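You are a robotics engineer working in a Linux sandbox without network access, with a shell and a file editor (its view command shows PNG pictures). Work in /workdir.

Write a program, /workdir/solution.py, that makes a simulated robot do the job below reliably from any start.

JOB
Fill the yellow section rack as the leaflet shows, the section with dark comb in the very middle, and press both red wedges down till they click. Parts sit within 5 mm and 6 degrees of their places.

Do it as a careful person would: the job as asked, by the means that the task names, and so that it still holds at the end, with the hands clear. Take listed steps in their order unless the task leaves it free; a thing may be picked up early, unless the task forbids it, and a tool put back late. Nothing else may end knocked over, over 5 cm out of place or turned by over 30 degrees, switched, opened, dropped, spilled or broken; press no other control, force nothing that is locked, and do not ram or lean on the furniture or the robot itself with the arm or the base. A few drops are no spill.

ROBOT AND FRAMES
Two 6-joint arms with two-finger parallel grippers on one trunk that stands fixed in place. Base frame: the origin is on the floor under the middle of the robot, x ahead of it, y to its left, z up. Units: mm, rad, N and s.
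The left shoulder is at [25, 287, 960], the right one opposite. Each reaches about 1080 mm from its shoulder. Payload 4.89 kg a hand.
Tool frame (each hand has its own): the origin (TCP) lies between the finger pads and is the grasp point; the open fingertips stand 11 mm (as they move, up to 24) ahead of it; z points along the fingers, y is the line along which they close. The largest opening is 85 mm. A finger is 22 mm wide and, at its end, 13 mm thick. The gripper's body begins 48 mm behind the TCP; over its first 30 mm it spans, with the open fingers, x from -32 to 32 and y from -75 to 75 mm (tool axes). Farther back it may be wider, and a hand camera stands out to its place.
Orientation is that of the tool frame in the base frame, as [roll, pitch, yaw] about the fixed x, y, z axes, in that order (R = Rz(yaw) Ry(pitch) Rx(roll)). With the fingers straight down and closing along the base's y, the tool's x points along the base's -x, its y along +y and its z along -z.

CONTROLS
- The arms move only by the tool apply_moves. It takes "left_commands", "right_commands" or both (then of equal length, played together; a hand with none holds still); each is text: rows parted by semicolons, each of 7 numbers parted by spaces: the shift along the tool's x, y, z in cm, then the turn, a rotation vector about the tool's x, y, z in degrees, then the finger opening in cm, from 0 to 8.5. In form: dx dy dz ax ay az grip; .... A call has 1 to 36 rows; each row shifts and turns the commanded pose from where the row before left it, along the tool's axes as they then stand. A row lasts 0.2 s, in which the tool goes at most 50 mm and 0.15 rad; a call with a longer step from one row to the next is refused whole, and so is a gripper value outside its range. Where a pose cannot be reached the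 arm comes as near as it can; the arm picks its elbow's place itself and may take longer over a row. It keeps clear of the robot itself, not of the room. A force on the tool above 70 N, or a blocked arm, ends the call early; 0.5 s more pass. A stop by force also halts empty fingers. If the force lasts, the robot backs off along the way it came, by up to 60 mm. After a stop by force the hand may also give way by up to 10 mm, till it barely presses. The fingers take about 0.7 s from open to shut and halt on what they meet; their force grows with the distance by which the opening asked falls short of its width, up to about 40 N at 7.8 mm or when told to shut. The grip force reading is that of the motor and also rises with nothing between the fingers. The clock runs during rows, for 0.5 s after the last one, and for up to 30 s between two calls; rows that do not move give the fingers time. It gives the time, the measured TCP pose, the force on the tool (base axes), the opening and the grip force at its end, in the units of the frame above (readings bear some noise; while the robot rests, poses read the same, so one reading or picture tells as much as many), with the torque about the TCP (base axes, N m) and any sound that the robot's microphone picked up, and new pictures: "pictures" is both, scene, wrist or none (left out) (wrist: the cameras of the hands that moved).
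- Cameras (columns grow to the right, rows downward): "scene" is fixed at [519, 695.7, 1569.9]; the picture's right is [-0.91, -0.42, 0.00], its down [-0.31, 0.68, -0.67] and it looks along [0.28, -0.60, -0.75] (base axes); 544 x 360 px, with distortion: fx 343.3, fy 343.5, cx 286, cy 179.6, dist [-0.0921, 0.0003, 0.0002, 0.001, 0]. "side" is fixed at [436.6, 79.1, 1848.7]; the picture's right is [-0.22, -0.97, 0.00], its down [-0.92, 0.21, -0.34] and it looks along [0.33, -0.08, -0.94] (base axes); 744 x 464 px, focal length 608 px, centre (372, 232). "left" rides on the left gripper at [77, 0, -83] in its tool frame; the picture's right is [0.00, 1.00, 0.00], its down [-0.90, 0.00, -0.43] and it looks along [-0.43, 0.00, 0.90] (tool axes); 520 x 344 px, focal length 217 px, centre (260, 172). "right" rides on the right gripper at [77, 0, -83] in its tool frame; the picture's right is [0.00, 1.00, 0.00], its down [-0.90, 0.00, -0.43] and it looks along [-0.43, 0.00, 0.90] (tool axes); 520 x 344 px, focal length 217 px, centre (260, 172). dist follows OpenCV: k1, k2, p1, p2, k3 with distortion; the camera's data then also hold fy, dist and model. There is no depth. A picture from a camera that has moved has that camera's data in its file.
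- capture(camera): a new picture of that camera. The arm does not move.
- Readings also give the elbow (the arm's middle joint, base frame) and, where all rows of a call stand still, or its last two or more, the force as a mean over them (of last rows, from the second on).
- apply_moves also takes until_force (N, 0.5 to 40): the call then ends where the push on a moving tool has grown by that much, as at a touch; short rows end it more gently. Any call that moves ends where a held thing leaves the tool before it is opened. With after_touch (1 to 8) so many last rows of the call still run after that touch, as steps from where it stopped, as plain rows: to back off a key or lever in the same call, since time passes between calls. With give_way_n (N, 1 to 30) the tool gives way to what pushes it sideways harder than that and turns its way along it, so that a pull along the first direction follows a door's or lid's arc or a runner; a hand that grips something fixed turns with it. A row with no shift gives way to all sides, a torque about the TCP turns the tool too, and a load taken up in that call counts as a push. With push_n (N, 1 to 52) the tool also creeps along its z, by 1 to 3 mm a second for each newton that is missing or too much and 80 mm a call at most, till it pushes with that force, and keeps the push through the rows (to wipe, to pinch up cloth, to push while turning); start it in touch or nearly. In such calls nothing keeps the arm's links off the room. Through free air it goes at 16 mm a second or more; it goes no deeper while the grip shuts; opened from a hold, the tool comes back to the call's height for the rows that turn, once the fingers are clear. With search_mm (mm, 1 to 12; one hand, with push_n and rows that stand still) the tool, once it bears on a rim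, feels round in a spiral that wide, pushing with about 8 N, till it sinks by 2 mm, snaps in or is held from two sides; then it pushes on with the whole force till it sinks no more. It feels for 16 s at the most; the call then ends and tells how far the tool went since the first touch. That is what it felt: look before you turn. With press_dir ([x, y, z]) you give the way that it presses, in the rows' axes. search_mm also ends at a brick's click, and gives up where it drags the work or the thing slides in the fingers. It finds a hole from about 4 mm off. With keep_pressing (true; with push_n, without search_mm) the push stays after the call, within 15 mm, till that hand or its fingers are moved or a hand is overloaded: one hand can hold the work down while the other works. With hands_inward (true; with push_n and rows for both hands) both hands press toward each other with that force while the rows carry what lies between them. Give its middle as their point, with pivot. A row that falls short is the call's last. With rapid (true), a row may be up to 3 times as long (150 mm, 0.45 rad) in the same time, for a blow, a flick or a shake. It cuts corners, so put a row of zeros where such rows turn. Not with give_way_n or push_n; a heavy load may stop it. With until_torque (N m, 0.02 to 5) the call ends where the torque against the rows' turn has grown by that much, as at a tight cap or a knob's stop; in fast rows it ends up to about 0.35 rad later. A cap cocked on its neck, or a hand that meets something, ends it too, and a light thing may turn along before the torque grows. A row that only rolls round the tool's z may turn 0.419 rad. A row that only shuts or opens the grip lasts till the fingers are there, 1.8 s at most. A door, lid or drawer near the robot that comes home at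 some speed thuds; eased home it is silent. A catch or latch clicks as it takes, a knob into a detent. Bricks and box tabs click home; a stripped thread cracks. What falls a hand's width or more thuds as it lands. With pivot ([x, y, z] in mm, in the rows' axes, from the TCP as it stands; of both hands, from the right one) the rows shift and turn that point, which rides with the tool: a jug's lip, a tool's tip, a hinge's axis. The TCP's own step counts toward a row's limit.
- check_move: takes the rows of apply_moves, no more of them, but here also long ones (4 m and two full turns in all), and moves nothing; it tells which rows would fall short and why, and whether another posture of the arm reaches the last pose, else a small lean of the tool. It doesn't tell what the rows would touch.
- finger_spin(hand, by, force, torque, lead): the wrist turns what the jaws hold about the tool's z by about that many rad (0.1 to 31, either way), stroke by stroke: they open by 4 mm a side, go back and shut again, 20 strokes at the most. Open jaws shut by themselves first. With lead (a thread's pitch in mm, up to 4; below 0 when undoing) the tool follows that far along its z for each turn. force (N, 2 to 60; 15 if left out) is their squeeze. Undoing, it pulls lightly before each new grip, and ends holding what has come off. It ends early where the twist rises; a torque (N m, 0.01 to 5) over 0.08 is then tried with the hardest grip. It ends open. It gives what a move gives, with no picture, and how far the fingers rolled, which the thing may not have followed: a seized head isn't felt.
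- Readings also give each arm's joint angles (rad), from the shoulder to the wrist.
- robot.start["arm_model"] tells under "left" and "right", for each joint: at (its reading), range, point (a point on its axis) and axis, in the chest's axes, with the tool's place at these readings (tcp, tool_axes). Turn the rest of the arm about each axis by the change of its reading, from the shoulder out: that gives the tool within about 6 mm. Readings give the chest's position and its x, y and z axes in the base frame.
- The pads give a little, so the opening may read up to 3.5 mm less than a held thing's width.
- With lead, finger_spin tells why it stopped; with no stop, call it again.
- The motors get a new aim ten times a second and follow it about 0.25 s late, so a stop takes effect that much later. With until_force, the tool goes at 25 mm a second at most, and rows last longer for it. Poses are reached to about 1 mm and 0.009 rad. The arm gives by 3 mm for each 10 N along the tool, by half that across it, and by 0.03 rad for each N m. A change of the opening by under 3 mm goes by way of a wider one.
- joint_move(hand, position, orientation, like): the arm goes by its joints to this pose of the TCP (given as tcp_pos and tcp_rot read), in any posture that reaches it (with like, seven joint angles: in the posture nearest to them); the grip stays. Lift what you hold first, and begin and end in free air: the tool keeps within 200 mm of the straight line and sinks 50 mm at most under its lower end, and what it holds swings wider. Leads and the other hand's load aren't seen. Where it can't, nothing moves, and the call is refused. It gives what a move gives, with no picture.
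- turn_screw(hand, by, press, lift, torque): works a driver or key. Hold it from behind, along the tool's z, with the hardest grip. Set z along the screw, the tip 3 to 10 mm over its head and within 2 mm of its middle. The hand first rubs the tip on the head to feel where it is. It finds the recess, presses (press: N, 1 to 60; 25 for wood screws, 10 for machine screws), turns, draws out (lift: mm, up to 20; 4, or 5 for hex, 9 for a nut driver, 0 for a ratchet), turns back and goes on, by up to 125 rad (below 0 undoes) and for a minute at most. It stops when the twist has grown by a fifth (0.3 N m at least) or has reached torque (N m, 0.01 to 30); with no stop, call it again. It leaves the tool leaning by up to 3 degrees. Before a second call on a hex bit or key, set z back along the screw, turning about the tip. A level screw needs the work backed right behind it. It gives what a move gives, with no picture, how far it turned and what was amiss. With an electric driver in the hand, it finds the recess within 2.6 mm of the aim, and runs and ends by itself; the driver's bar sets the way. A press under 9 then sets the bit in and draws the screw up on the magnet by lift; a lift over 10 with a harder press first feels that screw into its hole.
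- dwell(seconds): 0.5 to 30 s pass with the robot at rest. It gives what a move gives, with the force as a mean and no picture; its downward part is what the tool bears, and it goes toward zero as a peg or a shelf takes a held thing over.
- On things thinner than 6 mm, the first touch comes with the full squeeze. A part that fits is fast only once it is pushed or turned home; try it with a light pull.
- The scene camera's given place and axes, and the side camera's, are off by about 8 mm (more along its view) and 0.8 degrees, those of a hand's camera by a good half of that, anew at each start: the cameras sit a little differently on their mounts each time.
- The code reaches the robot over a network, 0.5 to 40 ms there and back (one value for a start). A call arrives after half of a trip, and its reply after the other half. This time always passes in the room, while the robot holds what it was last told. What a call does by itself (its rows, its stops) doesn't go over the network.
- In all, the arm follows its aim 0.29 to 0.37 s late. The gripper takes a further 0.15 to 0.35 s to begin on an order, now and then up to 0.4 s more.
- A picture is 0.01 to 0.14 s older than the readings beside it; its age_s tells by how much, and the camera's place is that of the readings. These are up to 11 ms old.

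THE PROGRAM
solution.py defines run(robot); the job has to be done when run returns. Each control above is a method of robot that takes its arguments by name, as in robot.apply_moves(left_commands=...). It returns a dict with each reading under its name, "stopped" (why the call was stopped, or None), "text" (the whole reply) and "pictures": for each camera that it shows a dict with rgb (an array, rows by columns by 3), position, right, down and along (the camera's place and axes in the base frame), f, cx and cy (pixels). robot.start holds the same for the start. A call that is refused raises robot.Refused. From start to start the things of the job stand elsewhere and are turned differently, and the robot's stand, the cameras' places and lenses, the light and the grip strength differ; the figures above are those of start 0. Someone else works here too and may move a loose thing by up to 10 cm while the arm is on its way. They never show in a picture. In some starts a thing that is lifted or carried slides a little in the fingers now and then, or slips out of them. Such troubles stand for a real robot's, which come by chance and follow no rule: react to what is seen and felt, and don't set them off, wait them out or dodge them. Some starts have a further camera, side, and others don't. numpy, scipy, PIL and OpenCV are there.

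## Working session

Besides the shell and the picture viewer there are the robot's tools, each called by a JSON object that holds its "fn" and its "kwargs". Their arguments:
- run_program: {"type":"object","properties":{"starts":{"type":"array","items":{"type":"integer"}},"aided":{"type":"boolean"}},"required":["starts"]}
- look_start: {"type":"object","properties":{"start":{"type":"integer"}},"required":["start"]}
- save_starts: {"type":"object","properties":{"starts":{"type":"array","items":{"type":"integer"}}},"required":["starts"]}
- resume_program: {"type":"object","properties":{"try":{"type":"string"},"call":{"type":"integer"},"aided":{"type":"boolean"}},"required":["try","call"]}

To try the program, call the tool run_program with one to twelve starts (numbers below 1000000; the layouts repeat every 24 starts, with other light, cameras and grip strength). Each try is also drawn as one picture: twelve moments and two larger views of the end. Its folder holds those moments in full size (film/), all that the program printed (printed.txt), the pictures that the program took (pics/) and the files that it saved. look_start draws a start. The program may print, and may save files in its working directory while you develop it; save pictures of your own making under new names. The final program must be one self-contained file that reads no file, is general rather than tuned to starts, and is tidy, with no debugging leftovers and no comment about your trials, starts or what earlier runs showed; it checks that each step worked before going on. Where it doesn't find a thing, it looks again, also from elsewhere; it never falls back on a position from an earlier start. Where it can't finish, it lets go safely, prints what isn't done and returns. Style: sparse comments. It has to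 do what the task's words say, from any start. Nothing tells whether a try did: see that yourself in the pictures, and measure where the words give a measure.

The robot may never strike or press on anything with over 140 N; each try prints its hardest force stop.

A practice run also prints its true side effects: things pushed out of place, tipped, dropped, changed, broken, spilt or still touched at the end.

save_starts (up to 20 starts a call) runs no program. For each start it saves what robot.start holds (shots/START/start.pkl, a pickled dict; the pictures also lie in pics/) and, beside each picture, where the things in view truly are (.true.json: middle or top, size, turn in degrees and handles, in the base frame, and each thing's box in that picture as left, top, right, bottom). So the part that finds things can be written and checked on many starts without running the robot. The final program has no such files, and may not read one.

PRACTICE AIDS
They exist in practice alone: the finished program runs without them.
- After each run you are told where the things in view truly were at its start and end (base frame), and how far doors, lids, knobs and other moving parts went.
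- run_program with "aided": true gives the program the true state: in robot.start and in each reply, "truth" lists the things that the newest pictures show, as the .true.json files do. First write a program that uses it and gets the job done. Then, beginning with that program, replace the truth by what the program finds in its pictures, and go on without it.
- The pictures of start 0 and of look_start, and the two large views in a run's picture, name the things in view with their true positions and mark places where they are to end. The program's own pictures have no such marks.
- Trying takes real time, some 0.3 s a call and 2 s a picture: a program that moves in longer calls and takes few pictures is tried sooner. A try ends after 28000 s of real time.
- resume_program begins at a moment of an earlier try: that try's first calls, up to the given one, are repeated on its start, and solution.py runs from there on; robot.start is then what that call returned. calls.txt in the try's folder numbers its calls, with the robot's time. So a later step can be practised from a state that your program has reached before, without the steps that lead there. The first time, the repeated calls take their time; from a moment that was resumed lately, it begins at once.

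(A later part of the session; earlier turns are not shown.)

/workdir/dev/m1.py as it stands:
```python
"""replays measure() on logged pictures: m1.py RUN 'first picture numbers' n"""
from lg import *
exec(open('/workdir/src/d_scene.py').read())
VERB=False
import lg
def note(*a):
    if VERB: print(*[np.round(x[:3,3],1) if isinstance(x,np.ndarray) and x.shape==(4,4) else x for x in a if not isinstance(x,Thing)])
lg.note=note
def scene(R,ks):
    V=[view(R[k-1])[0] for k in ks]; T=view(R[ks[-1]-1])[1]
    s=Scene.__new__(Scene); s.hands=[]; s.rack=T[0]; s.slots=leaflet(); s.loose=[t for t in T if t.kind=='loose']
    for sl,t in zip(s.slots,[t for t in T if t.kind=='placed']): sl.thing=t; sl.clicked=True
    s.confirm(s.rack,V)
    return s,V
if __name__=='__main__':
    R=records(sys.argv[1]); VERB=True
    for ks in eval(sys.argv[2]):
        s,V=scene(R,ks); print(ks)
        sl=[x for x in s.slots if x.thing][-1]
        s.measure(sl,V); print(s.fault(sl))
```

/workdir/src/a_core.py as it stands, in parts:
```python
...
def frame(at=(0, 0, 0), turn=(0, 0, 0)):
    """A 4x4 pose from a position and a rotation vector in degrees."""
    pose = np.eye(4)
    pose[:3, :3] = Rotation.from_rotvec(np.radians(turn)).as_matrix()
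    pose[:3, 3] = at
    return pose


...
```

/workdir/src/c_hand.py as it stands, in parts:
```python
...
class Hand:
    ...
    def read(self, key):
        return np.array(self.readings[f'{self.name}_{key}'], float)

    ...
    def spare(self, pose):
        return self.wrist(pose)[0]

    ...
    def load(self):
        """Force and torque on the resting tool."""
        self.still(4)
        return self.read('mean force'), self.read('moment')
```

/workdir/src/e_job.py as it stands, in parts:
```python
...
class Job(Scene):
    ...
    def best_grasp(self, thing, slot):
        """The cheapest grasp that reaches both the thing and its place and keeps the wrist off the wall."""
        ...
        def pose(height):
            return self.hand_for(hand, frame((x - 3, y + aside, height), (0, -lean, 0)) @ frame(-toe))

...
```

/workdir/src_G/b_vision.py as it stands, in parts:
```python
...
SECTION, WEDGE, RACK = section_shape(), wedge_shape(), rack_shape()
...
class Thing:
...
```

```bash
cd /workdir; grep -n "^fallen\|bring near\|stand up\|pinch\|TROUBLE\|STEP\|^seated section.*\[-[34]" runs/032_start124/printed.txt | cut -c1-200 | grep -v "sup=0.[0-5]"; sed -n '/bring near/,+24p' runs/032_start124/printed.txt | cut -c1-190; sed -n '/stand up/,+26p' runs/032_start124/printed.txt | cut -c1-190
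```

```text
128:fallen <fallen section [1040.0, 318.1, 786.8][0.43, -0.19, -1.26] sup=0.89/1270>
129:bring near <fallen section [1040.0, 318.1, 786.8][0.43, -0.19, -1.26] sup=0.89/1270> [-10.2, 52.5, 9.9][0.0, 155.0, 0.0] [840.0, 300.0, 787.0][0.0, 0.0, -1.26]
135:pinch left <fallen section [1040.1, 317.7, 787.0][0.44, -0.03, -1.34] sup=1.00/722> [0.1, -0.3, 0.1][0.0, 0.16, -0.09]
185:fallen <fallen section [840.6, 299.8, 786.7][0.33, -0.05, -1.68] sup=0.91/1291>
186:stand up <fallen section [840.6, 299.8, 786.7][0.33, -0.05, -1.68] sup=0.91/1291> [52.5, 0.0, 12.2][127.28, 127.28, 0.0] [735.0, 300.0, 848.0][0.0, 0.0, 0.0]
192:pinch left <fallen section [840.5, 299.6, 786.6][-0.2, -0.15, -1.65] sup=0.99/688> [-0.1, -0.2, -0.0][-0.54, -0.11, 0.04]
242:STEP section 1 of row 3 missing fetch 1
269:seated section 0.92 131 [-38.7, 109.3, 17.7][-0.29, -1.61, -0.03]
270:STEP section 2 of row 3 missing fetch 1
297:seated section 0.95 156 [-40.9, 1.6, 16.7][-0.05, -1.62, 0.15]
298:STEP section 3 of row 3 missing fetch 1
310:TROUBLE the section left the fingers
340:seated section 0.91 316 [-38.8, 109.6, 18.0][-0.41, -0.47, -0.07]
342:seated section 0.95 352 [-40.8, 0.9, 18.0][0.12, -0.75, 0.06]
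378:STEP section 3 of row 3 missing fetch 2
414:seated section 0.88 126 [-38.5, -107.4, 17.6][-0.24, -0.7, -0.11]
415:STEP follower board after row 3 missing fetch 1
488:STEP left wedge missing fetch 1
516:STEP right wedge missing fetch 1
564:seated section 0.91 302 [-38.9, 109.5, 18.5][-0.27, -0.41, 0.03]
566:seated section 0.88 317 [-40.7, 1.4, 18.2][0.47, -0.74, 0.38]
568:seated section 0.95 281 [-38.7, -107.5, 18.2][0.14, -0.69, -0.02]
bring near <fallen section [1040.0, 318.1, 786.8][0.43, -0.19, -1.26] sup=0.89/1270> [-10.2, 52.5, 9.9][0.0, 155.0, 0.0] [840.0, 300.0, 787.0][0.0, 0.0, -1.26]
   [72 r t=620.2 n=15  p=[561.0, -378.7, 1050.2] r=[-0.03, 0.11, 0.09] F=[0.7, 1.1, -1.3] M=[0.02, 0.02, -0.04] w=85.0 g=0.0  ]
   [73 l t=623.9 n=15  p=[1031.4, 369.8, 947.0] r=[0.03, -25.21, -1.2] F=[-0.3, 0.4, -0.7] M=[0.03, 0.02, -0.01] w=85.3 g=0.1  ]
   [74 picture 31 left]
   [75 l t=625.2 n=3  p=[1030.9, 370.8, 907.7] r=[0.03, -25.21, -1.2] F=[-0.7, 0.1, 0.3] M=[0.04, -0.01, 0.01] w=85.3 g=0.0  ]
   [76 picture 32 left]
pinch left <fallen section [1040.1, 317.7, 787.0][0.44, -0.03, -1.34] sup=1.00/722> [0.1, -0.3, 0.1][0.0, 0.16, -0.09]
   [77 l t=630.8 n=24 4 p=[1031.3, 372.3, 815.5] r=[0.33, -25.22, -1.78] F=[0.2, 0.1, 0.0] M=[0.01, 0.01, -0.03] w=17.7 g=0.0  ]
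   [78 l t=631.6 n=1  p=[1031.8, 370.0, 815.5] r=[0.33, -25.33, -1.78] F=[0.2, 0.0, -0.8] M=[-0.02, -0.03, 0.02] w=17.7 g=0.1  ]
   [79 l t=636.0 n=19 3 p=[1031.2, 370.7, 798.2] r=[0.33, -25.33, -1.78] F=[-0.6, 0.4, -0.8] M=[0.03, 0.0, 0.01] w=17.7 g=0.2  ]
   [80 l t=637.6 n=2  p=[1031.2, 370.7, 798.3] r=[0.33, -25.33, -1.78] F=[0.2, -0.5, 0.4] M=[-0.02, -0.02, -0.01] w=3.1 g=17.3  ]
   [81 l t=638.5 n=1  p=[1031.2, 370.7, 798.3] r=[0.33, -25.33, -1.78] F=[0.1, -0.3, -0.1] M=[-0.07, 0.02, -0.01] w=3.1 g=17.8  ]
   [82 l t=640.3 n=6  p=[1030.8, 369.7, 818.1] r=[0.42, -25.22, -1.87] F=[0.6, -0.2, 0.1] M=[0.01, -0.02, 0.0] w=3.1 g=17.8  ]
   [83 l t=642.7 n=9  p=[1031.3, 370.9, 968.5] r=[0.07, -24.81, -1.79] F=[0.6, -0.1, -1.5] M=[0.04, 0.02, 0.0] w=3.1 g=17.1  ]
   [84 l t=647.4 n=20  p=[831.5, 352.0, 818.0] r=[0.18, -25.39, -1.7] F=[-0.2, -0.5, 0.2] M=[0.04, 0.03, -0.03] w=3.1 g=17.2  ]
   [85 l t=649.6 n=13 3 p=[831.7, 352.3, 805.7] r=[0.06, -25.5, -1.78] F=[-0.9, 0.5, 1.3] M=[0.0, -0.06, 0.03] w=3.1 g=17.5 stopped in row 9 (left hand): the force on the tool changed by as 
   [86 l t=650.9 n=2  p=[831.7, 352.3, 805.7] r=[0.06, -25.5, -1.78] F=[-0.4, 0.1, -1.0] M=[0.0, 0.0, -0.02] w=11.9 g=0.0  ]
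   [87 l t=652.3 n=4  p=[831.2, 351.2, 860.6] r=[0.06, -25.5, -1.78] F=[-0.1, 0.4, -0.3] M=[-0.02, 0.0, 0.03] w=11.9 g=0.0  ]
   [88 l t=654.9 n=10  p=[720.7, 219.0, 1040.0] r=[-0.02, 0.11, 0.61] F=[-0.9, -0.1, -0.1] M=[-0.01, -0.02, -0.01] w=85.0 g=0.0  ]
   [89 picture 33 left]
   [90 l t=656.8 n=6  p=[881.1, 220.2, 1040.8] r=[-0.03, -10.08, -0.09] F=[0.4, -0.5, 0.0] M=[0.02, -0.01, -0.03] w=85.0 g=0.2  ]
   [91 picture 34 left]
   [92 l t=660.7 n=16  p=[729.2, 320.3, 989.8] r=[-7.69, 7.87, 89.45] F=[-0.5, -0.9, -0.4] M=[-0.01, 0.0, 0.02] w=85.0 g=0.0  ]
   [93 picture 35 left]
   [94 l t=667.0 n=28  p=[673.3, 4.3, 939.7] r=[7.93, 7.63, -89.59] F=[1.2, -0.7, -0.2] M=[0.02, 0.02, 0.01] w=85.0 g=0.0  ]
stand up <fallen section [840.6, 299.8, 786.7][0.33, -0.05, -1.68] sup=0.91/1291> [52.5, 0.0, 12.2][127.28, 127.28, 0.0] [735.0, 300.0, 848.0][0.0, 0.0, 0.0]
   [113 r t=726.7 n=15  p=[560.7, -381.5, 1050.2] r=[-0.09, -0.23, 0.32] F=[-0.5, -0.3, 0.7] M=[-0.01, 0.0, -0.01] w=85.0 g=0.0  ]
   [114 l t=730.5 n=16  p=[893.6, 298.1, 950.5] r=[0.3, 0.15, -91.71] F=[-1.1, 0.0, 0.1] M=[0.02, 0.01, -0.01] w=85.0 g=0.0  ]
   [115 picture 45 left]
   [116 l t=731.8 n=3  p=[893.2, 297.9, 909.3] r=[0.3, 0.15, -91.71] F=[-0.6, 0.7, -0.6] M=[0.02, 0.0, -0.01] w=85.0 g=0.1  ]
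   [117 picture 46 left]
pinch left <fallen section [840.5, 299.6, 786.6][-0.2, -0.15, -1.65] sup=0.99/688> [-0.1, -0.2, -0.0][-0.54, -0.11, 0.04]
   [118 l t=737.4 n=24 4 p=[893.1, 298.0, 817.5] r=[-0.17, -0.2, -91.71] F=[-0.3, -0.1, 0.2] M=[0.02, -0.02, -0.02] w=17.9 g=0.1  ]
   [119 l t=741.8 n=19 3 p=[893.3, 297.9, 798.8] r=[-0.17, -0.2, -91.71] F=[0.4, 0.1, 0.1] M=[0.01, 0.0, -0.01] w=17.9 g=0.1  ]
   [120 l t=743.3 n=2  p=[893.3, 297.9, 798.9] r=[-0.17, -0.2, -91.71] F=[0.3, -0.4, 0.7] M=[0.02, 0.02, -0.04] w=3.0 g=17.2  ]
   [121 l t=744.1 n=1  p=[893.3, 297.9, 798.9] r=[-0.17, -0.2, -91.71] F=[-0.1, -0.4, 0.4] M=[0.02, -0.01, 0.03] w=3.0 g=18.0  ]
   [122 l t=745.9 n=6  p=[893.3, 298.0, 818.4] r=[-0.17, -0.2, -91.71] F=[0.2, 0.0, -0.1] M=[-0.01, 0.01, -0.04] w=3.0 g=18.2  ]
   [123 l t=748.3 n=9  p=[893.2, 298.4, 968.5] r=[-0.17, -0.2, -91.71] F=[0.7, 0.0, 0.6] M=[-0.02, -0.01, 0.01] w=3.0 g=17.4  ]
   [124 l t=750.6 n=8  p=[723.3, 299.7, 1006.2] r=[-0.21, -0.06, -90.1] F=[-1.1, 0.1, 0.4] M=[0.01, -0.03, -0.01] w=3.0 g=16.5  ]
   [125 l t=755.4 n=21  p=[726.0, 300.0, 882.1] r=[59.76, -59.38, -75.06] F=[-0.1, -0.3, -0.4] M=[-0.02, 0.03, -0.03] w=3.0 g=17.5  ]
   [126 l t=759.0 n=16 3 p=[726.6, 300.0, 857.0] r=[59.67, -59.45, -74.99] F=[-0.2, -0.1, 0.6] M=[-0.01, -0.02, 0.01] w=3.0 g=17.4 stopped in row 15 (left hand): the force on the tool change
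   [127 l t=760.6 n=2  p=[726.6, 300.0, 857.0] r=[59.67, -59.45, -74.99] F=[0.1, -0.7, -0.6] M=[0.0, 0.04, 0.05] w=36.3 g=0.2  ]
   [128 l t=765.2 n=20  p=[672.3, 299.6, 851.6] r=[59.67, -59.45, -74.99] F=[-0.9, 0.1, 0.1] M=[0.02, -0.01, -0.03] w=36.3 g=0.1  ]
   [129 l t=769.9 n=20  p=[723.2, 300.2, 1007.4] r=[-0.06, -0.21, -90.1] F=[-0.1, 0.8, 0.5] M=[-0.04, 0.04, 0.01] w=36.3 g=0.0  ]
   [130 l t=773.5 n=15  p=[690.9, 279.5, 1040.3] r=[0.21, -0.11, 0.32] F=[0.5, -0.1, 0.1] M=[0.02, -0.01, -0.03] w=85.1 g=0.0  ]
   [131 picture 47 left]
   [132 l t=775.6 n=7  p=[879.5, 279.2, 1039.1] r=[-0.05, -10.03, -0.21] F=[0.1, 0.1, 0.1] M=[0.0, 0.02, 0.0] w=85.1 g=0.1  ]
   [133 picture 48 left]
   [134 l t=779.5 n=16  p=[790.7, 350.0, 991.1] r=[-7.62, 7.95, 89.67] F=[0.6, -0.6, -0.8] M=[0.01, 0.04, 0.05] w=85.1 g=0.1  ]
   [135 picture 49 left]
   [136 l t=785.8 n=28  p=[731.5, 33.9, 940.5] r=[7.62, 7.95, -89.67] F=[-0.7, 0.2, 0.7] M=[0.03, -0.01, -0.02] w=85.1 g=0.0  ]
   [137 picture 50 left]
```

View /workdir/runs/032_start124/film.png

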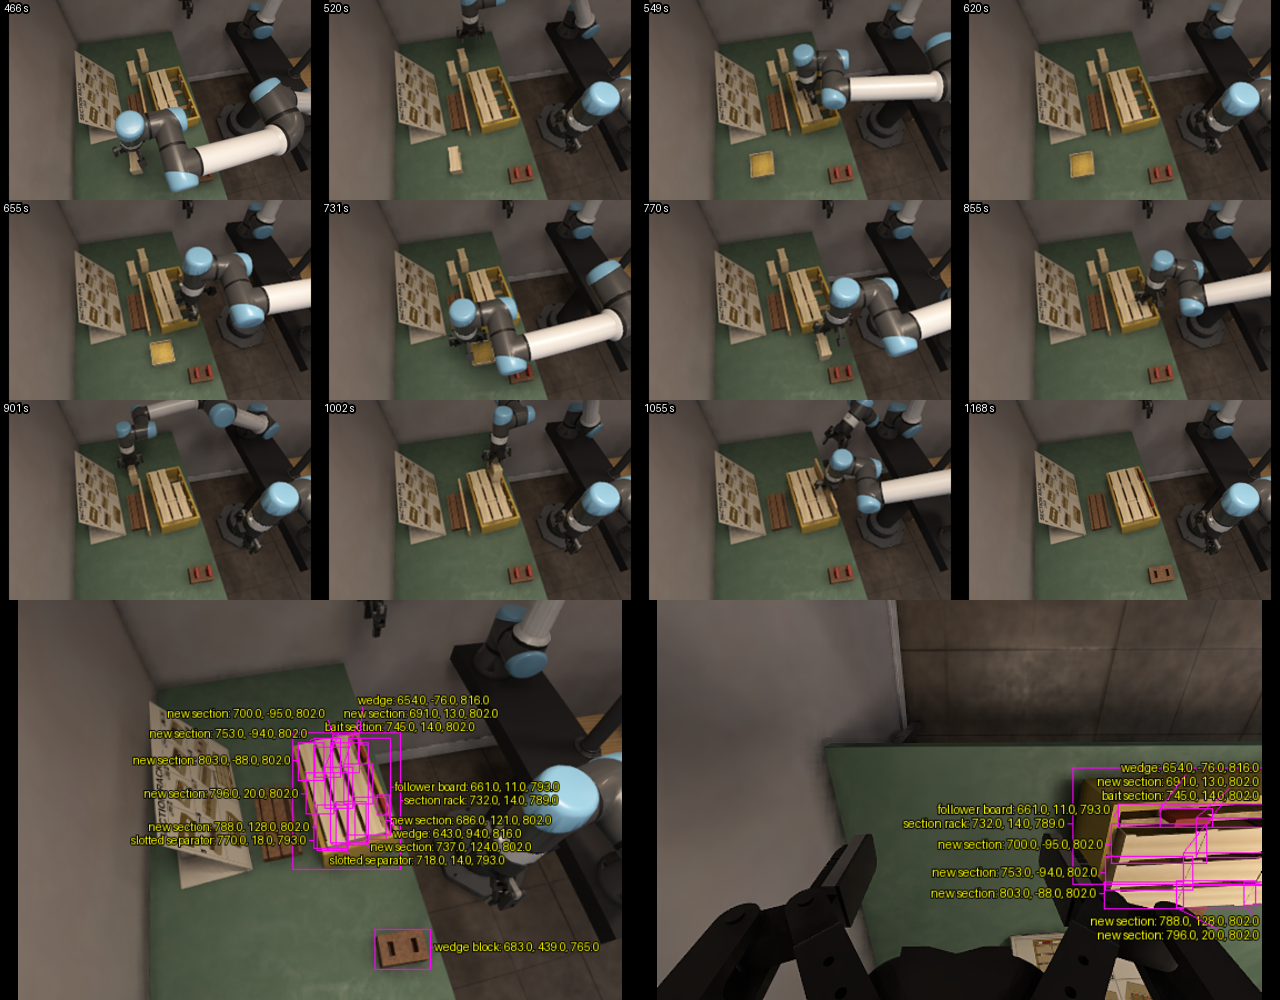

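```bash
cd /workdir/dev; ls ../shots | wc -l; ls ../shots/3 ../shots/3/* | head -20; python3 - <<'EOF'
import json,glob
f=glob.glob('/workdir/shots/3/**/*scene*.true.json',recursive=True); print(f)
print(str(json.load(open(f[0])))[:700])
EOF
```

```text
40
../shots/3/start.pkl

../shots/3:
pics
start.pkl

../shots/3/pics:
000_left.json
000_left.png
000_left.true.json
000_right.json
000_right.png
000_right.true.json
000_scene.json
000_scene.png
000_scene.true.json
000_side.json
000_side.png
000_side.true.json
['/workdir/shots/3/pics/000_scene.true.json']
{'time_s': 0.0, 'things': [{'name': 'section rack', 'centre': [721.0, 8.0, 789.0], 'size': [351.0, 203.0, 98.0], 'yaw': -89.0, 'tilt': 0, 'foot_top_z': [740.0, 838.0], 'box': [244, 116, 335, 234]}, {'name': 'new section', 'centre': [659.0, 282.0, 794.0], 'size': [108.0, 47.0, 108.0], 'yaw': -96.0, 'tilt': 0, 'foot_top_z': [740.0, 848.0], 'box': [272, 227, 304, 281]}, {'name': 'new section', 'centre': [750.0, 278.0, 794.0], 'size': [108.0, 47.0, 108.0], 'yaw': -88.0, 'tilt': 0, 'foot_top_z': [740.0, 848.0], 'box': [242, 218, 271, 271]}, {'name': 'new section', 'centre': [845.0, 329.0, 794.0], 'size': [108.0, 47.0, 108.0], 'yaw': -94.0, 'tilt': 0, 'foot_top_z': [740.0, 848.0], 'box': [199, 225
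```

```bash
cd /workdir/dev; cat > p7.py <<'EOF'
from m1 import *
exec(open('/workdir/src/e_job.py').read())
import pickle,json
note=lambda *a:None
n=0
for k in range(24):
    class Rb: start=pickle.load(open(f'/workdir/shots/{k}/start.pkl','rb'))
    T={}
    for f in glob.glob(f'/workdir/shots/{k}/pics/*.true.json'):
        for t in json.load(open(f))['things']: T[t['name'],tuple(t['centre'])]=t
    j=Job(Rb); r=[t for t in T.values() if t['name']=='section rack'][0]
    j.rack=Thing(RACK,frame((*r['centre'][:2],RACK.top),(0,0,r['yaw']+90)))
    for t in T.values():
        if t['name'] in('new section','bait section'):
            s=Thing(SECTION,frame((*t['centre'][:2],848),(0,0,t['yaw']+90))); n+=1
            h,g=j.best_grasp(s,j.slots[5 if 'bait' in t['name'] else 8])
            lean=abs(np.degrees(np.arcsin(g[2,1])))
            if lean>1 or h.spare(s.pose@g)<14: print(k,t['name'],t['centre'],t['yaw'],h.name,'lean',round(lean),'tilt',round(np.degrees(np.arccos(-g[2,2]))),round(h.spare(s.pose@g)))
print(n)
EOF
python3 p7.py
```

```text
Traceback (most recent call last):
  File "/workdir/dev/p7.py", line 16, in <module>
    h,g=j.best_grasp(s,j.slots[5 if 'bait' in t['name'] else 8])
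        ~~~~~~~~~~~~^^^^^^^^^^^^^^^^^^^^^^^^^^^^^^^^^^^^^^^^^^^^
  File "<string>", line 48, in best_grasp
NameError: name 'tilt_of' is not defined
```

```bash
cd /workdir/dev; sed -i 's/^note=lambda \*a:None/note=lambda *a:None; tilt_of=lambda g:0/' p7.py; python3 p7.py
```

```text
0 new section [959.0, -257.0, 794.0] -85.0 right lean 6 tilt 6 29
2 new section [963.0, -273.0, 794.0] -88.0 right lean 6 tilt 6 28
216
```

```bash
cd /workdir; python3 dev/final.py; rm -rf src_H; cp -r src src_H; cp solution.py dev/clean_H.py; diff dev/clean_G.py solution.py | grep '^>' | cut -c1-125
```

```text
unused in lower_wedge {'attempt'}
undefined set() 1606 lines
> def way_out(pose):
>     """The most upward direction that runs along the finger pads."""
>     return UP - pose[2, 1] * pose[:3, 1]
> 
> 
>             for x, pitch in ((690 - aside / 2, 0), (880, -10)):
>                 views.append(self.look(hand, tool((x, hand.side * (280 + aside), 1040), 180, pitch)))
>         levels = [((850, 0, TABLE + height), (290, 660)) for height in (0, 20)]
>         self.mishap = np.zeros(3)
>             options = [(0, 180, 0, 0, 0)]
>             options = [(0, s * 90, pitch, lean, abs(pitch) + 8 * lean)
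>                        for pitch in range(-24, 25, 4) for lean in (0, 6, 10, 14)]
>             options = [(s * along, s * 270, pitch, 0, along / 2.5 + pitch)
>         for along, heading, pitch, lean, cost in options:
>             tips = tool((0, along, 0.6 * max(pitch - 25, 0) - DEPTH[shape]), heading, pitch)
>             yield cost, frame(turn=(0, -lean, 0)) @ tips @ frame((0, 0, -tip))
>         above = shifted(target, (DEPTH[shape] + 8) * way_out(target))
>         self.close(hand, thing, (0, 0, -DEPTH[shape] * (shape in BOARDS)))
>         if carry(inv(section.pose), self.mishap)[0] > 0:
>                     yield cost, self.stand_up, section, pose, hand, grasp, place, place @ inv(upright), over
>     def stand_up(self, section, pose, hand, grasp, place, leaning, over):
>         section.pose = pose
>     def nearing_plans(self, section):
>         """Ways to pinch a section that lies far out with a slanted hand and to lay it nearer, with their costs."""
>         places = [frame((x, y, FLAT_SECTION.top), (0, 0, yaw_of(section.pose)))
>                   for x in (760, 800, 840) for y in range(-420, 561, 20)
>                   if section.at[0] > x + 120 and abs(y - section.at[1]) < 350]
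>         places = [p for p in places if not self.clashes(p, [box((-80, 80), (-80, 80), (-47, 0))], section)]
>         places = sorted(places, key=lambda place: norm(place[:3, 3] - section.at))[:12]
>         for hand, side, pitch in itertools.product(self.free_hands(), (0, 90, 180, 270), (-15, -25, -35, -45)):
>             for heading in (90, 270) * bool(places):
>                 wall = frame(turn=(0, 0, side))
>                 grasp = wall @ tool(TOP_BAR, heading, pitch) @ frame((0, 0, -fingertip(3)))
>                 if hand.spare(section.pose @ grasp) > 0:
>                     costs = [self.effort(hand, place @ grasp, section) for place in places]
>                     cost = 120 - pitch + min(costs) + self.effort(hand, section.pose @ grasp, section)
>                     yield cost, self.bring_near, section, hand, grasp, carry(wall, TOP_BAR), places[np.argmin(costs)]
> 
>     def bring_near(self, section, hand, grasp, point, place):
>         self.pinch(hand, section, grasp, point, 6)
>         goal = place @ inv(hand.hold)
>         hand.move(hand.raised(goal, 175), shifted(goal, 20 * UP), step=20)
>         hand.shift(-26 * UP, step=2, until_force=3)
>         self.let_go(hand)
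>         self.mishap = self.mishap + (place - section.home)[:3, 3]
> 
>         hand.move(hand.raised(shifted(hand.pose, 55 * way_out(hand.pose)), 0), step=20)
>                 plans = [plan for t in self.loose if t.shape is FLAT_SECTION
>                          for plan in (*self.standing_plans(t), *self.nearing_plans(t))]
>                     _, rescue, *details = min(plans, key=lambda plan: plan[0])
>                     rescue(*details)
```

{"fn": "run_program", "kwargs": {"starts": [136,137,138,139,140,141,142,143,144,145,146,147]}}

```text
start 136: the program ran to its end; ended at 750 s after 446 calls; force stops 0; side effects: none; picture: runs/033_start136/film.png
truly, at the start (base frame, mm): section rack middle [711.0, 32.0, 789.0], turned -89.0 degrees; new section middle [676.0, 335.0, 794.0], turned -88.0 degrees; new section middle [747.0, 285.0, 794.0], turned -88.0 degrees; new section middle [830.0, 288.0, 794.0], turned -97.0 degrees; new section middle [909.0, 257.0, 794.0], turned -100.0 degrees; bait section middle [809.0, -425.0, 794.0], turned -119.0 degrees; new section middle [664.0, -275.0, 794.0], turned -96.0 degrees; new section middle [748.0, -235.0, 794.0], turned -92.0 degrees; new section middle [827.0, -226.0, 794.0], turned -85.0 degrees; new section middle [943.0, -232.0, 794.0], turned -97.0 degrees; slotted separator middle [913.0, 12.0, 790.0], turned -84.0 degrees; slotted separator middle [947.0, 15.0, 790.0], turned -84.0 degrees; follower board middle [875.0, 8.0, 791.0], turned -84.0 degrees; wedge middle [811.0, 450.0, 794.0], turned -126.0 degrees; wedge middle [856.0, 416.0, 794.0], turned -126.0 degrees; wedge block middle [834.0, 433.0, 765.0], turned -126.0 degrees
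truly, at the end (base frame, mm): section rack middle [713.0, 33.0, 789.0], turned -89.0 degrees; new section middle [775.0, 143.0, 802.0], turned -89.0 degrees; new section middle [777.0, 35.0, 802.0], turned -89.0 degrees; new section middle [723.0, 141.0, 802.0], turned -89.0 degrees; new section middle [671.0, 140.0, 802.0], turned -89.0 degrees; bait section middle [726.0, 32.0, 802.0], turned -89.0 degrees; new section middle [779.0, -74.0, 802.0], turned -89.0 degrees; new section middle [729.0, -77.0, 802.0], turned -89.0 degrees; new section middle [673.0, 32.0, 802.0], turned -89.0 degrees; new section middle [677.0, -76.0, 802.0], turned -89.0 degrees; slotted separator middle [752.0, 34.0, 793.0], turned -89.0 degrees; slotted separator middle [699.0, 32.0, 793.0], turned -89.0 degrees; follower board middle [641.0, 32.0, 793.0], turned -89.0 degrees; wedge middle [627.0, 116.0, 816.0], turned -89.0 degrees; wedge middle [631.0, -54.0, 816.0], turned -89.0 degrees; wedge block middle [834.0, 433.0, 765.0], turned -126.0 degrees
The rack is filled and both wedges have clicked.

start 137: the program ran to its end; ended at 714 s after 415 calls; force stops 0; side effects: none; picture: runs/033_start137/film.png
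truly, at the start (base frame, mm): section rack middle [728.0, 17.0, 789.0], turned -94.0 degrees; new section middle [632.0, 304.0, 794.0], turned -86.0 degrees; new section middle [731.0, 284.0, 794.0], turned -67.0 degrees; new section middle [826.0, 315.0, 794.0], turned -80.0 degrees; new section middle [928.0, 294.0, 794.0], turned -88.0 degrees; bait section middle [744.0, -422.0, 794.0], turned -116.0 degrees; new section middle [644.0, -242.0, 794.0], turned -77.0 degrees; new section middle [742.0, -289.0, 794.0], turned -78.0 degrees; new section middle [845.0, -235.0, 794.0], turned -87.0 degrees; new section middle [939.0, -276.0, 794.0], turned -109.0 degrees; slotted separator middle [941.0, 27.0, 790.0], turned -96.0 degrees; slotted separator middle [976.0, 23.0, 790.0], turned -96.0 degrees; follower board middle [904.0, 31.0, 791.0], turned -96.0 degrees; wedge middle [658.0, 434.0, 794.0], turned -109.0 degrees; wedge middle [711.0, 416.0, 794.0], turned -109.0 degrees; wedge block middle [685.0, 425.0, 765.0], turned -109.0 degrees
truly, at the end (base frame, mm): section rack middle [729.0, 18.0, 789.0], turned -94.0 degrees; new section middle [801.0, 122.0, 802.0], turned -94.0 degrees; new section middle [794.0, 13.0, 802.0], turned -94.0 degrees; new section middle [750.0, 124.0, 802.0], turned -94.0 degrees; new section middle [697.0, 130.0, 802.0], turned -94.0 degrees; bait section middle [742.0, 16.0, 802.0], turned -94.0 degrees; new section middle [786.0, -96.0, 802.0], turned -94.0 degrees; new section middle [733.0, -92.0, 802.0], turned -94.0 degrees; new section middle [688.0, 21.0, 802.0], turned -94.0 degrees; new section middle [682.0, -87.0, 802.0], turned -94.0 degrees; slotted separator middle [768.0, 15.0, 793.0], turned -94.0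 degrees; slotted separator middle [715.0, 20.0, 793.0], turned -94.0 degrees; follower board middle [658.0, 22.0, 793.0], turned -94.0 degrees; wedge middle [652.0, 109.0, 816.0], turned -94.0 degrees; wedge middle [639.0, -61.0, 816.0], turned -94.0 degrees; wedge block middle [685.0, 425.0, 765.0], turned -109.0 degrees
The rack is filled and both wedges have clicked.

start 138: the program ran to its end; ended at 728 s after 442 calls; force stops 0; side effects: none; picture: runs/033_start138/film.png
truly, at the start (base frame, mm): section rack middle [725.0, 34.0, 789.0], turned -94.0 degrees; new section middle [639.0, 293.0, 794.0], turned -88.0 degrees; new section middle [721.0, 292.0, 794.0], turned -85.0 degrees; new section middle [816.0, 332.0, 794.0], turned -101.0 degrees; new section middle [927.0, 327.0, 794.0], turned -89.0 degrees; bait section middle [662.0, -420.0, 794.0], turned -58.0 degrees; new section middle [668.0, -278.0, 794.0], turned -77.0 degrees; new section middle [759.0, -253.0, 794.0], turned -94.0 degrees; new section middle [831.0, -295.0, 794.0], turned -91.0 degrees; new section middle [914.0, -291.0, 794.0], turned -85.0 degrees; slotted separator middle [944.0, 44.0, 790.0], turned -87.0 degrees; slotted separator middle [979.0, 45.0, 790.0], turned -87.0 degrees; follower board middle [907.0, 42.0, 791.0], turned -87.0 degrees; wedge middle [660.0, 411.0, 794.0], turned -69.0 degrees; wedge middle [712.0, 431.0, 794.0], turned -69.0 degrees; wedge block middle [686.0, 421.0, 765.0], turned -69.0 degrees
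truly, at the end (base frame, mm): section rack middle [724.0, 34.0, 789.0], turned -94.0 degrees; new section middle [796.0, 138.0, 802.0], turned -94.0 degrees; new section middle [790.0, 30.0, 802.0], turned -94.0 degrees; new section middle [743.0, 141.0, 802.0], turned -94.0 degrees; new section middle [693.0, 146.0, 802.0], turned -94.0 degrees; bait section middle [737.0, 32.0, 802.0], turned -94.0 degrees; new section middle [782.0, -79.0, 802.0], turned -94.0 degrees; new section middle [729.0, -75.0, 802.0], turned -94.0 degrees; new section middle [684.0, 38.0, 802.0], turned -94.0 degrees; new section middle [678.0, -71.0, 802.0], turned -94.0 degrees; slotted separator middle [764.0, 32.0, 793.0], turned -94.0 degrees; slotted separator middle [711.0, 35.0, 793.0], turned -94.0 degrees; follower board middle [654.0, 38.0, 793.0], turned -94.0 degrees; wedge middle [647.0, 125.0, 816.0], turned -94.0 degrees; wedge middle [636.0, -45.0, 816.0], turned -94.0 degrees; wedge block middle [686.0, 421.0, 765.0], turned -69.0 degrees
The rack is filled and both wedges have clicked.

start 139: the program ran to its end; ended at 719 s after 438 calls; force stops 0; side effects: none; picture: runs/033_start139/film.png
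truly, at the start (base frame, mm): section rack middle [725.0, 12.0, 789.0], turned -86.0 degrees; new section middle [666.0, 267.0, 794.0], turned -85.0 degrees; new section middle [744.0, 332.0, 794.0], turned -96.0 degrees; new section middle [820.0, 263.0, 794.0], turned -90.0 degrees; new section middle [898.0, 289.0, 794.0], turned -89.0 degrees; bait section middle [745.0, -391.0, 794.0], turned -113.0 degrees; new section middle [641.0, -262.0, 794.0], turned -80.0 degrees; new section middle [746.0, -242.0, 794.0], turned -88.0 degrees; new section middle [814.0, -240.0, 794.0], turned -87.0 degrees; new section middle [956.0, -233.0, 794.0], turned -90.0 degrees; slotted separator middle [933.0, 29.0, 790.0], turned -96.0 degrees; slotted separator middle [968.0, 25.0, 790.0], turned -96.0 degrees; follower board middle [896.0, 33.0, 791.0], turned -96.0 degrees; wedge middle [825.0, 419.0, 794.0], turned -89.0 degrees; wedge middle [881.0, 421.0, 794.0], turned -89.0 degrees
truly, at the end (base frame, mm): section rack middle [725.0, 13.0, 789.0], turned -86.0 degrees; new section middle [783.0, 125.0, 802.0], turned -86.0 degrees; new section middle [790.0, 18.0, 802.0], turned -86.0 degrees; new section middle [731.0, 122.0, 802.0], turned -87.0 degrees; new section middle [680.0, 119.0, 802.0], turned -87.0 degrees; bait section middle [738.0, 13.0, 802.0], turned -86.0 degrees; new section middle [796.0, -92.0, 802.0], turned -86.0 degrees; new section middle [744.0, -95.0, 802.0], turned -86.0 degrees; new section middle [686.0, 11.0, 802.0], turned -87.0 degrees; new section middle [693.0, -98.0, 802.0], turned -86.0 degrees; slotted separator middle [764.0, 14.0, 793.0], turned -86.0 degrees; slotted separator middle [712.0, 12.0, 793.0], turned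 -86.0 degrees; follower board middle [656.0, 7.0, 793.0], turned -87.0 degrees; wedge middle [637.0, 92.0, 816.0], turned -86.0 degrees; wedge middle [648.0, -77.0, 816.0], turned -87.0 degrees; wedge block middle [853.0, 420.0, 765.0], turned -89.0 degrees
The rack is filled and both wedges have clicked.

start 140: the program ran to its end; ended at 706 s after 439 calls; force stops 0; side effects: none; picture: runs/033_start140/film.png
truly, at the start (base frame, mm): section rack middle [716.0, 29.0, 789.0], turned -92.0 degrees; new section middle [644.0, 296.0, 794.0], turned -88.0 degrees; new section middle [744.0, 298.0, 794.0], turned -83.0 degrees; new section middle [833.0, 284.0, 794.0], turned -83.0 degrees; new section middle [936.0, 313.0, 794.0], turned -85.0 degrees; bait section middle [768.0, -395.0, 794.0], turned -118.0 degrees; new section middle [655.0, -288.0, 794.0], turned -72.0 degrees; new section middle [750.0, -247.0, 794.0], turned -85.0 degrees; new section middle [826.0, -229.0, 794.0], turned -92.0 degrees; new section middle [913.0, -210.0, 794.0], turned -61.0 degrees; slotted separator middle [902.0, 35.0, 790.0], turned -94.0 degrees; slotted separator middle [937.0, 33.0, 790.0], turned -94.0 degrees; follower board middle [865.0, 38.0, 791.0], turned -94.0 degrees; wedge middle [662.0, 437.0, 794.0], turned -112.0 degrees; wedge middle [714.0, 416.0, 794.0], turned -112.0 degrees; wedge block middle [688.0, 427.0, 765.0], turned -112.0 degrees
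truly, at the end (base frame, mm): section rack middle [717.0, 29.0, 789.0], turned -92.0 degrees; new section middle [786.0, 135.0, 802.0], turned -92.0 degrees; new section middle [783.0, 26.0, 802.0], turned -92.0 degrees; new section middle [733.0, 136.0, 802.0], turned -92.0 degrees; new section middle [681.0, 138.0, 802.0], turned -92.0 degrees; bait section middle [731.0, 28.0, 802.0], turned -92.0 degrees; new section middle [778.0, -83.0, 802.0], turned -92.0 degrees; new section middle [727.0, -81.0, 802.0], turned -92.0 degrees; new section middle [679.0, 30.0, 802.0], turned -92.0 degrees; new section middle [675.0, -78.0, 802.0], turned -92.0 degrees; slotted separator middle [756.0, 27.0, 793.0], turned -92.0 degrees; slotted separator middle [704.0, 30.0, 793.0], turned -92.0 degrees; follower board middle [647.0, 30.0, 793.0], turned -92.0 degrees; wedge middle [637.0, 117.0, 816.0], turned -92.0 degrees; wedge middle [631.0, -53.0, 816.0], turned -92.0 degrees; wedge block middle [688.0, 427.0, 765.0], turned -112.0 degrees
The rack is filled and both wedges have clicked.

start 141: the program ran to its end; ended at 854 s after 498 calls; force stops 0; side effects: none; picture: runs/033_start141/film.png
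truly, at the start (base frame, mm): section rack middle [728.0, 27.0, 789.0], turned -86.0 degrees; new section middle [666.0, 299.0, 794.0], turned -83.0 degrees; new section middle [742.0, 299.0, 794.0], turned -86.0 degrees; new section middle [823.0, 284.0, 794.0], turned -92.0 degrees; new section middle [933.0, 280.0, 794.0], turned -92.0 degrees; bait section middle [748.0, -391.0, 794.0], turned -72.0 degrees; new section middle [662.0, -247.0, 794.0], turned -101.0 degrees; new section middle [755.0, -242.0, 794.0], turned -82.0 degrees; new section middle [842.0, -244.0, 794.0], turned -91.0 degrees; new section middle [950.0, -272.0, 794.0], turned -81.0 degrees; slotted separator middle [940.0, 24.0, 790.0], turned -78.0 degrees; slotted separator middle [974.0, 31.0, 790.0], turned -78.0 degrees; follower board middle [903.0, 16.0, 791.0], turned -78.0 degrees; wedge middle [841.0, 430.0, 794.0], turned -116.0 degrees; wedge middle [891.0, 405.0, 794.0], turned -116.0 degrees
truly, at the end (base frame, mm): section rack middle [728.0, 27.0, 789.0], turned -86.0 degrees; new section middle [785.0, 141.0, 802.0], turned -86.0 degrees; new section middle [792.0, 33.0, 802.0], turned -86.0 degrees; new section middle [734.0, 136.0, 802.0], turned -86.0 degrees; new section middle [680.0, 133.0, 802.0], turned -86.0 degrees; bait section middle [742.0, 28.0, 802.0], turned -86.0 degrees; new section middle [800.0, -77.0, 802.0], turned -86.0 degrees; new section middle [747.0, -81.0, 802.0], turned -86.0 degrees; new section middle [688.0, 25.0, 802.0], turned -86.0 degrees; new section middle [697.0, -83.0, 802.0], turned -86.0 degrees; slotted separator middle [767.0, 29.0, 793.0], turned -86.0 degrees; slotted separator middle [714.0, 27.0, 793.0], turned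 -86.0 degrees; follower board middle [658.0, 24.0, 793.0], turned -85.0 degrees; wedge middle [638.0, 106.0, 816.0], turned -86.0 degrees; wedge middle [651.0, -64.0, 816.0], turned -85.0 degrees; wedge block middle [866.0, 418.0, 765.0], turned -116.0 degrees
The rack is filled and both wedges have clicked.

start 142: the program ran to its end; ended at 768 s after 476 calls; force stops 0; side effects: none; picture: runs/033_start142/film.png
truly, at the start (base frame, mm): section rack middle [734.0, 15.0, 789.0], turned -89.0 degrees; new section middle [660.0, 291.0, 794.0], turned -88.0 degrees; new section middle [745.0, 292.0, 794.0], turned -84.0 degrees; new section middle [823.0, 331.0, 794.0], turned -96.0 degrees; new section middle [910.0, 281.0, 794.0], turned -101.0 degrees; bait section middle [869.0, -413.0, 794.0], turned -69.0 degrees; new section middle [660.0, -267.0, 794.0], turned -73.0 degrees; new section middle [750.0, -256.0, 794.0], turned -88.0 degrees; new section middle [844.0, -237.0, 794.0], turned -90.0 degrees; new section middle [924.0, -245.0, 794.0], turned -87.0 degrees; slotted separator middle [949.0, 4.0, 790.0], turned -97.0 degrees; slotted separator middle [983.0, 0.0, 790.0], turned -97.0 degrees; follower board middle [911.0, 9.0, 791.0], turned -97.0 degrees; wedge middle [664.0, 457.0, 794.0], turned -118.0 degrees; wedge middle [714.0, 430.0, 794.0], turned -118.0 degrees; wedge block middle [689.0, 443.0, 765.0], turned -118.0 degrees
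truly, at the end (base frame, mm): section rack middle [736.0, 15.0, 789.0], turned -89.0 degrees; new section middle [797.0, 126.0, 802.0], turned -89.0 degrees; new section middle [799.0, 18.0, 802.0], turned -89.0 degrees; new section middle [747.0, 124.0, 802.0], turned -89.0 degrees; new section middle [695.0, 124.0, 802.0], turned -89.0 degrees; bait section middle [749.0, 14.0, 802.0], turned -89.0 degrees; new section middle [801.0, -92.0, 802.0], turned -89.0 degrees; new section middle [751.0, -94.0, 802.0], turned -89.0 degrees; new section middle [697.0, 15.0, 802.0], turned -90.0 degrees; new section middle [698.0, -93.0, 802.0], turned -89.0 degrees; slotted separator middle [774.0, 17.0, 793.0], turned -89.0 degrees; slotted separator middle [723.0, 14.0, 793.0], turned -89.0 degrees; follower board middle [666.0, 12.0, 793.0], turned -89.0 degrees; wedge middle [651.0, 99.0, 816.0], turned -89.0 degrees; wedge middle [654.0, -71.0, 816.0], turned -89.0 degrees; wedge block middle [689.0, 443.0, 765.0], turned -118.0 degrees
The rack is filled and both wedges have clicked.

start 143: the program ran to its end; ended at 865 s after 509 calls; force stops 0; side effects: none; picture: runs/033_start143/film.png
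truly, at the start (base frame, mm): section rack middle [726.0, 13.0, 789.0], turned -89.0 degrees; new section middle [664.0, 281.0, 794.0], turned -85.0 degrees; new section middle [749.0, 275.0, 794.0], turned -104.0 degrees; new section middle [838.0, 283.0, 794.0], turned -82.0 degrees; new section middle [950.0, 304.0, 794.0], turned -91.0 degrees; bait section middle [758.0, -388.0, 794.0], turned -102.0 degrees; new section middle [655.0, -257.0, 794.0], turned -95.0 degrees; new section middle [745.0, -246.0, 794.0], turned -80.0 degrees; new section middle [826.0, -243.0, 794.0], turned -83.0 degrees; new section middle [918.0, -230.0, 794.0], turned -107.0 degrees; slotted separator middle [919.0, 16.0, 790.0], turned -98.0 degrees; slotted separator middle [954.0, 12.0, 790.0], turned -98.0 degrees; follower board middle [882.0, 22.0, 791.0], turned -98.0 degrees; wedge middle [826.0, 448.0, 794.0], turned -82.0 degrees; wedge middle [882.0, 455.0, 794.0], turned -82.0 degrees
truly, at the end (base frame, mm): section rack middle [726.0, 13.0, 789.0], turned -89.0 degrees; new section middle [788.0, 123.0, 802.0], turned -89.0 degrees; new section middle [791.0, 15.0, 802.0], turned -89.0 degrees; new section middle [737.0, 122.0, 802.0], turned -89.0 degrees; new section middle [683.0, 122.0, 802.0], turned -88.0 degrees; bait section middle [740.0, 14.0, 802.0], turned -89.0 degrees; new section middle [795.0, -94.0, 802.0], turned -89.0 degrees; new section middle [742.0, -96.0, 802.0], turned -89.0 degrees; new section middle [687.0, 13.0, 802.0], turned -88.0 degrees; new section middle [689.0, -97.0, 802.0], turned -89.0 degrees; slotted separator middle [766.0, 15.0, 793.0], turned -89.0 degrees; slotted separator middle [713.0, 13.0, 793.0], turned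 -89.0 degrees; follower board middle [655.0, 14.0, 793.0], turned -88.0 degrees; wedge middle [641.0, 96.0, 816.0], turned -88.0 degrees; wedge middle [645.0, -73.0, 816.0], turned -89.0 degrees; wedge block middle [854.0, 451.0, 765.0], turned -82.0 degrees
The rack is filled and both wedges have clicked.

start 144: the program ran to its end; ended at 897 s after 558 calls; force stops 0; side effects: none; picture: runs/033_start144/film.png
truly, at the start (base frame, mm): section rack middle [709.0, 12.0, 789.0], turned -91.0 degrees; new section middle [660.0, 281.0, 794.0], turned -77.0 degrees; new section middle [765.0, 263.0, 794.0], turned -89.0 degrees; new section middle [834.0, 327.0, 794.0], turned -88.0 degrees; new section middle [913.0, 256.0, 794.0], turned -105.0 degrees; bait section middle [678.0, -407.0, 794.0], turned -76.0 degrees; new section middle [671.0, -244.0, 794.0], turned -90.0 degrees; new section middle [747.0, -267.0, 794.0], turned -86.0 degrees; new section middle [843.0, -252.0, 794.0], turned -98.0 degrees; new section middle [959.0, -257.0, 794.0], turned -85.0 degrees; slotted separator middle [911.0, -11.0, 790.0], turned -87.0 degrees; slotted separator middle [946.0, -9.0, 790.0], turned -87.0 degrees; follower board middle [873.0, -13.0, 791.0], turned -87.0 degrees; wedge middle [673.0, 471.0, 794.0], turned -98.0 degrees; wedge middle [729.0, 463.0, 794.0], turned -98.0 degrees
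truly, at the end (base frame, mm): section rack middle [708.0, 13.0, 789.0], turned -91.0 degrees; new section middle [774.0, 120.0, 802.0], turned -91.0 degrees; new section middle [773.0, 12.0, 802.0], turned -91.0 degrees; new section middle [721.0, 121.0, 802.0], turned -91.0 degrees; new section middle [670.0, 123.0, 802.0], turned -91.0 degrees; bait section middle [720.0, 11.0, 802.0], turned -91.0 degrees; new section middle [771.0, -97.0, 802.0], turned -90.0 degrees; new section middle [720.0, -97.0, 802.0], turned -91.0 degrees; new section middle [669.0, 14.0, 802.0], turned -91.0 degrees; new section middle [666.0, -96.0, 802.0], turned -91.0 degrees; slotted separator middle [747.0, 10.0, 793.0], turned -91.0 degrees; slotted separator middle [695.0, 13.0, 793.0], turned -91.0 degrees; follower board middle [638.0, 16.0, 793.0], turned -91.0 degrees; wedge middle [626.0, 99.0, 816.0], turned -91.0 degrees; wedge middle [623.0, -71.0, 816.0], turned -91.0 degrees; wedge block middle [701.0, 467.0, 765.0], turned -98.0 degrees
The rack is filled and both wedges have clicked.

start 145: the program ran to its end; ended at 824 s after 513 calls; force stops 0; side effects: none; picture: runs/033_start145/film.png
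truly, at the start (base frame, mm): section rack middle [721.0, 40.0, 789.0], turned -88.0 degrees; new section middle [647.0, 331.0, 794.0], turned -72.0 degrees; new section middle [748.0, 318.0, 794.0], turned -88.0 degrees; new section middle [829.0, 304.0, 794.0], turned -89.0 degrees; new section middle [916.0, 324.0, 794.0], turned -65.0 degrees; bait section middle [799.0, -425.0, 794.0], turned -67.0 degrees; new section middle [659.0, -296.0, 794.0], turned -107.0 degrees; new section middle [747.0, -248.0, 794.0], turned -97.0 degrees; new section middle [834.0, -226.0, 794.0], turned -99.0 degrees; new section middle [908.0, -290.0, 794.0], turned -94.0 degrees; slotted separator middle [937.0, 43.0, 790.0], turned -85.0 degrees; slotted separator middle [972.0, 46.0, 790.0], turned -85.0 degrees; follower board middle [900.0, 40.0, 791.0], turned -85.0 degrees; wedge middle [797.0, 471.0, 794.0], turned -115.0 degrees; wedge middle [848.0, 448.0, 794.0], turned -115.0 degrees
truly, at the end (base frame, mm): section rack middle [720.0, 40.0, 789.0], turned -88.0 degrees; new section middle [781.0, 151.0, 802.0], turned -88.0 degrees; new section middle [785.0, 43.0, 802.0], turned -88.0 degrees; new section middle [728.0, 148.0, 802.0], turned -88.0 degrees; new section middle [678.0, 148.0, 802.0], turned -88.0 degrees; bait section middle [732.0, 40.0, 802.0], turned -88.0 degrees; new section middle [789.0, -67.0, 802.0], turned -88.0 degrees; new section middle [735.0, -69.0, 802.0], turned -88.0 degrees; new section middle [681.0, 40.0, 802.0], turned -88.0 degrees; new section middle [683.0, -68.0, 802.0], turned -88.0 degrees; slotted separator middle [759.0, 41.0, 793.0], turned -88.0 degrees; slotted separator middle [706.0, 40.0, 793.0], turned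 -88.0 degrees; follower board middle [650.0, 38.0, 793.0], turned -88.0 degrees; wedge middle [634.0, 123.0, 816.0], turned -88.0 degrees; wedge middle [639.0, -47.0, 816.0], turned -88.0 degrees; wedge block middle [822.0, 459.0, 765.0], turned -115.0 degrees
The rack is filled and both wedges have clicked.

start 146: the program ran to its end; ended at 746 s after 480 calls; force stops 0; side effects: none; picture: runs/033_start146/film.png
truly, at the start (base frame, mm): section rack middle [708.0, 18.0, 789.0], turned -91.0 degrees; new section middle [665.0, 290.0, 794.0], turned -90.0 degrees; new section middle [747.0, 285.0, 794.0], turned -93.0 degrees; new section middle [842.0, 329.0, 794.0], turned -89.0 degrees; new section middle [954.0, 273.0, 794.0], turned -90.0 degrees; bait section middle [782.0, -415.0, 794.0], turned -77.0 degrees; new section middle [657.0, -241.0, 794.0], turned -94.0 degrees; new section middle [735.0, -230.0, 794.0], turned -85.0 degrees; new section middle [832.0, -255.0, 794.0], turned -78.0 degrees; new section middle [963.0, -273.0, 794.0], turned -88.0 degrees; slotted separator middle [913.0, 30.0, 790.0], turned -94.0 degrees; slotted separator middle [948.0, 28.0, 790.0], turned -94.0 degrees; follower board middle [875.0, 32.0, 791.0], turned -94.0 degrees; wedge middle [638.0, 434.0, 794.0], turned -95.0 degrees; wedge middle [694.0, 429.0, 794.0], turned -95.0 degrees; wedge block middle [666.0, 431.0, 765.0], turned -95.0 degrees
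truly, at the end (base frame, mm): section rack middle [707.0, 18.0, 789.0], turned -91.0 degrees; new section middle [773.0, 127.0, 802.0], turned -91.0 degrees; new section middle [772.0, 18.0, 802.0], turned -91.0 degrees; new section middle [722.0, 127.0, 802.0], turned -91.0 degrees; new section middle [669.0, 128.0, 802.0], turned -91.0 degrees; bait section middle [721.0, 18.0, 802.0], turned -91.0 degrees; new section middle [770.0, -90.0, 802.0], turned -91.0 degrees; new section middle [716.0, -91.0, 802.0], turned -91.0 degrees; new section middle [667.0, 20.0, 802.0], turned -91.0 degrees; new section middle [665.0, -90.0, 802.0], turned -90.0 degrees; slotted separator middle [746.0, 16.0, 793.0], turned -91.0 degrees; slotted separator middle [693.0, 19.0, 793.0], turned -91.0 degrees; follower board middle [636.0, 20.0, 793.0], turned -91.0 degrees; wedge middle [625.0, 104.0, 816.0], turned -90.0 degrees; wedge middle [622.0, -66.0, 816.0], turned -91.0 degrees; wedge block middle [666.0, 432.0, 765.0], turned -95.0 degrees
The rack is filled and both wedges have clicked.

start 147: the program ran to its end; ended at 708 s after 443 calls; force stops 0; side effects: none; picture: runs/033_start147/film.png
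truly, at the start (base frame, mm): section rack middle [721.0, 8.0, 789.0], turned -89.0 degrees; new section middle [659.0, 282.0, 794.0], turned -96.0 degrees; new section middle [750.0, 278.0, 794.0], turned -88.0 degrees; new section middle [845.0, 329.0, 794.0], turned -94.0 degrees; new section middle [964.0, 288.0, 794.0], turned -125.0 degrees; bait section middle [665.0, -388.0, 794.0], turned -70.0 degrees; new section middle [661.0, -241.0, 794.0], turned -81.0 degrees; new section middle [764.0, -279.0, 794.0], turned -91.0 degrees; new section middle [840.0, -273.0, 794.0], turned -95.0 degrees; new section middle [926.0, -259.0, 794.0], turned -71.0 degrees; slotted separator middle [924.0, 39.0, 790.0], turned -101.0 degrees; slotted separator middle [958.0, 33.0, 790.0], turned -101.0 degrees; follower board middle [887.0, 46.0, 791.0], turned -101.0 degrees; wedge middle [688.0, 466.0, 794.0], turned -118.0 degrees; wedge middle [737.0, 440.0, 794.0], turned -118.0 degrees; wedge block middle [712.0, 453.0, 765.0], turned -118.0 degrees
truly, at the end (base frame, mm): section rack middle [725.0, 8.0, 789.0], turned -89.0 degrees; new section middle [788.0, 118.0, 802.0], turned -89.0 degrees; new section middle [789.0, 10.0, 802.0], turned -89.0 degrees; new section middle [736.0, 117.0, 802.0], turned -89.0 degrees; new section middle [684.0, 116.0, 802.0], turned -89.0 degrees; bait section middle [738.0, 8.0, 802.0], turned -89.0 degrees; new section middle [791.0, -98.0, 802.0], turned -89.0 degrees; new section middle [741.0, -101.0, 802.0], turned -89.0 degrees; new section middle [687.0, 8.0, 802.0], turned -89.0 degrees; new section middle [687.0, -101.0, 802.0], turned -89.0 degrees; slotted separator middle [764.0, 7.0, 793.0], turned -89.0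 degrees; slotted separator middle [712.0, 7.0, 793.0], turned -89.0 degrees; follower board middle [654.0, 4.0, 793.0], turned -89.0 degrees; wedge middle [640.0, 91.0, 816.0], turned -88.0 degrees; wedge middle [644.0, -79.0, 816.0], turned -88.0 degrees; wedge block middle [712.0, 453.0, 765.0], turned -118.0 degrees
The rack is filled and both wedges have clicked.
```

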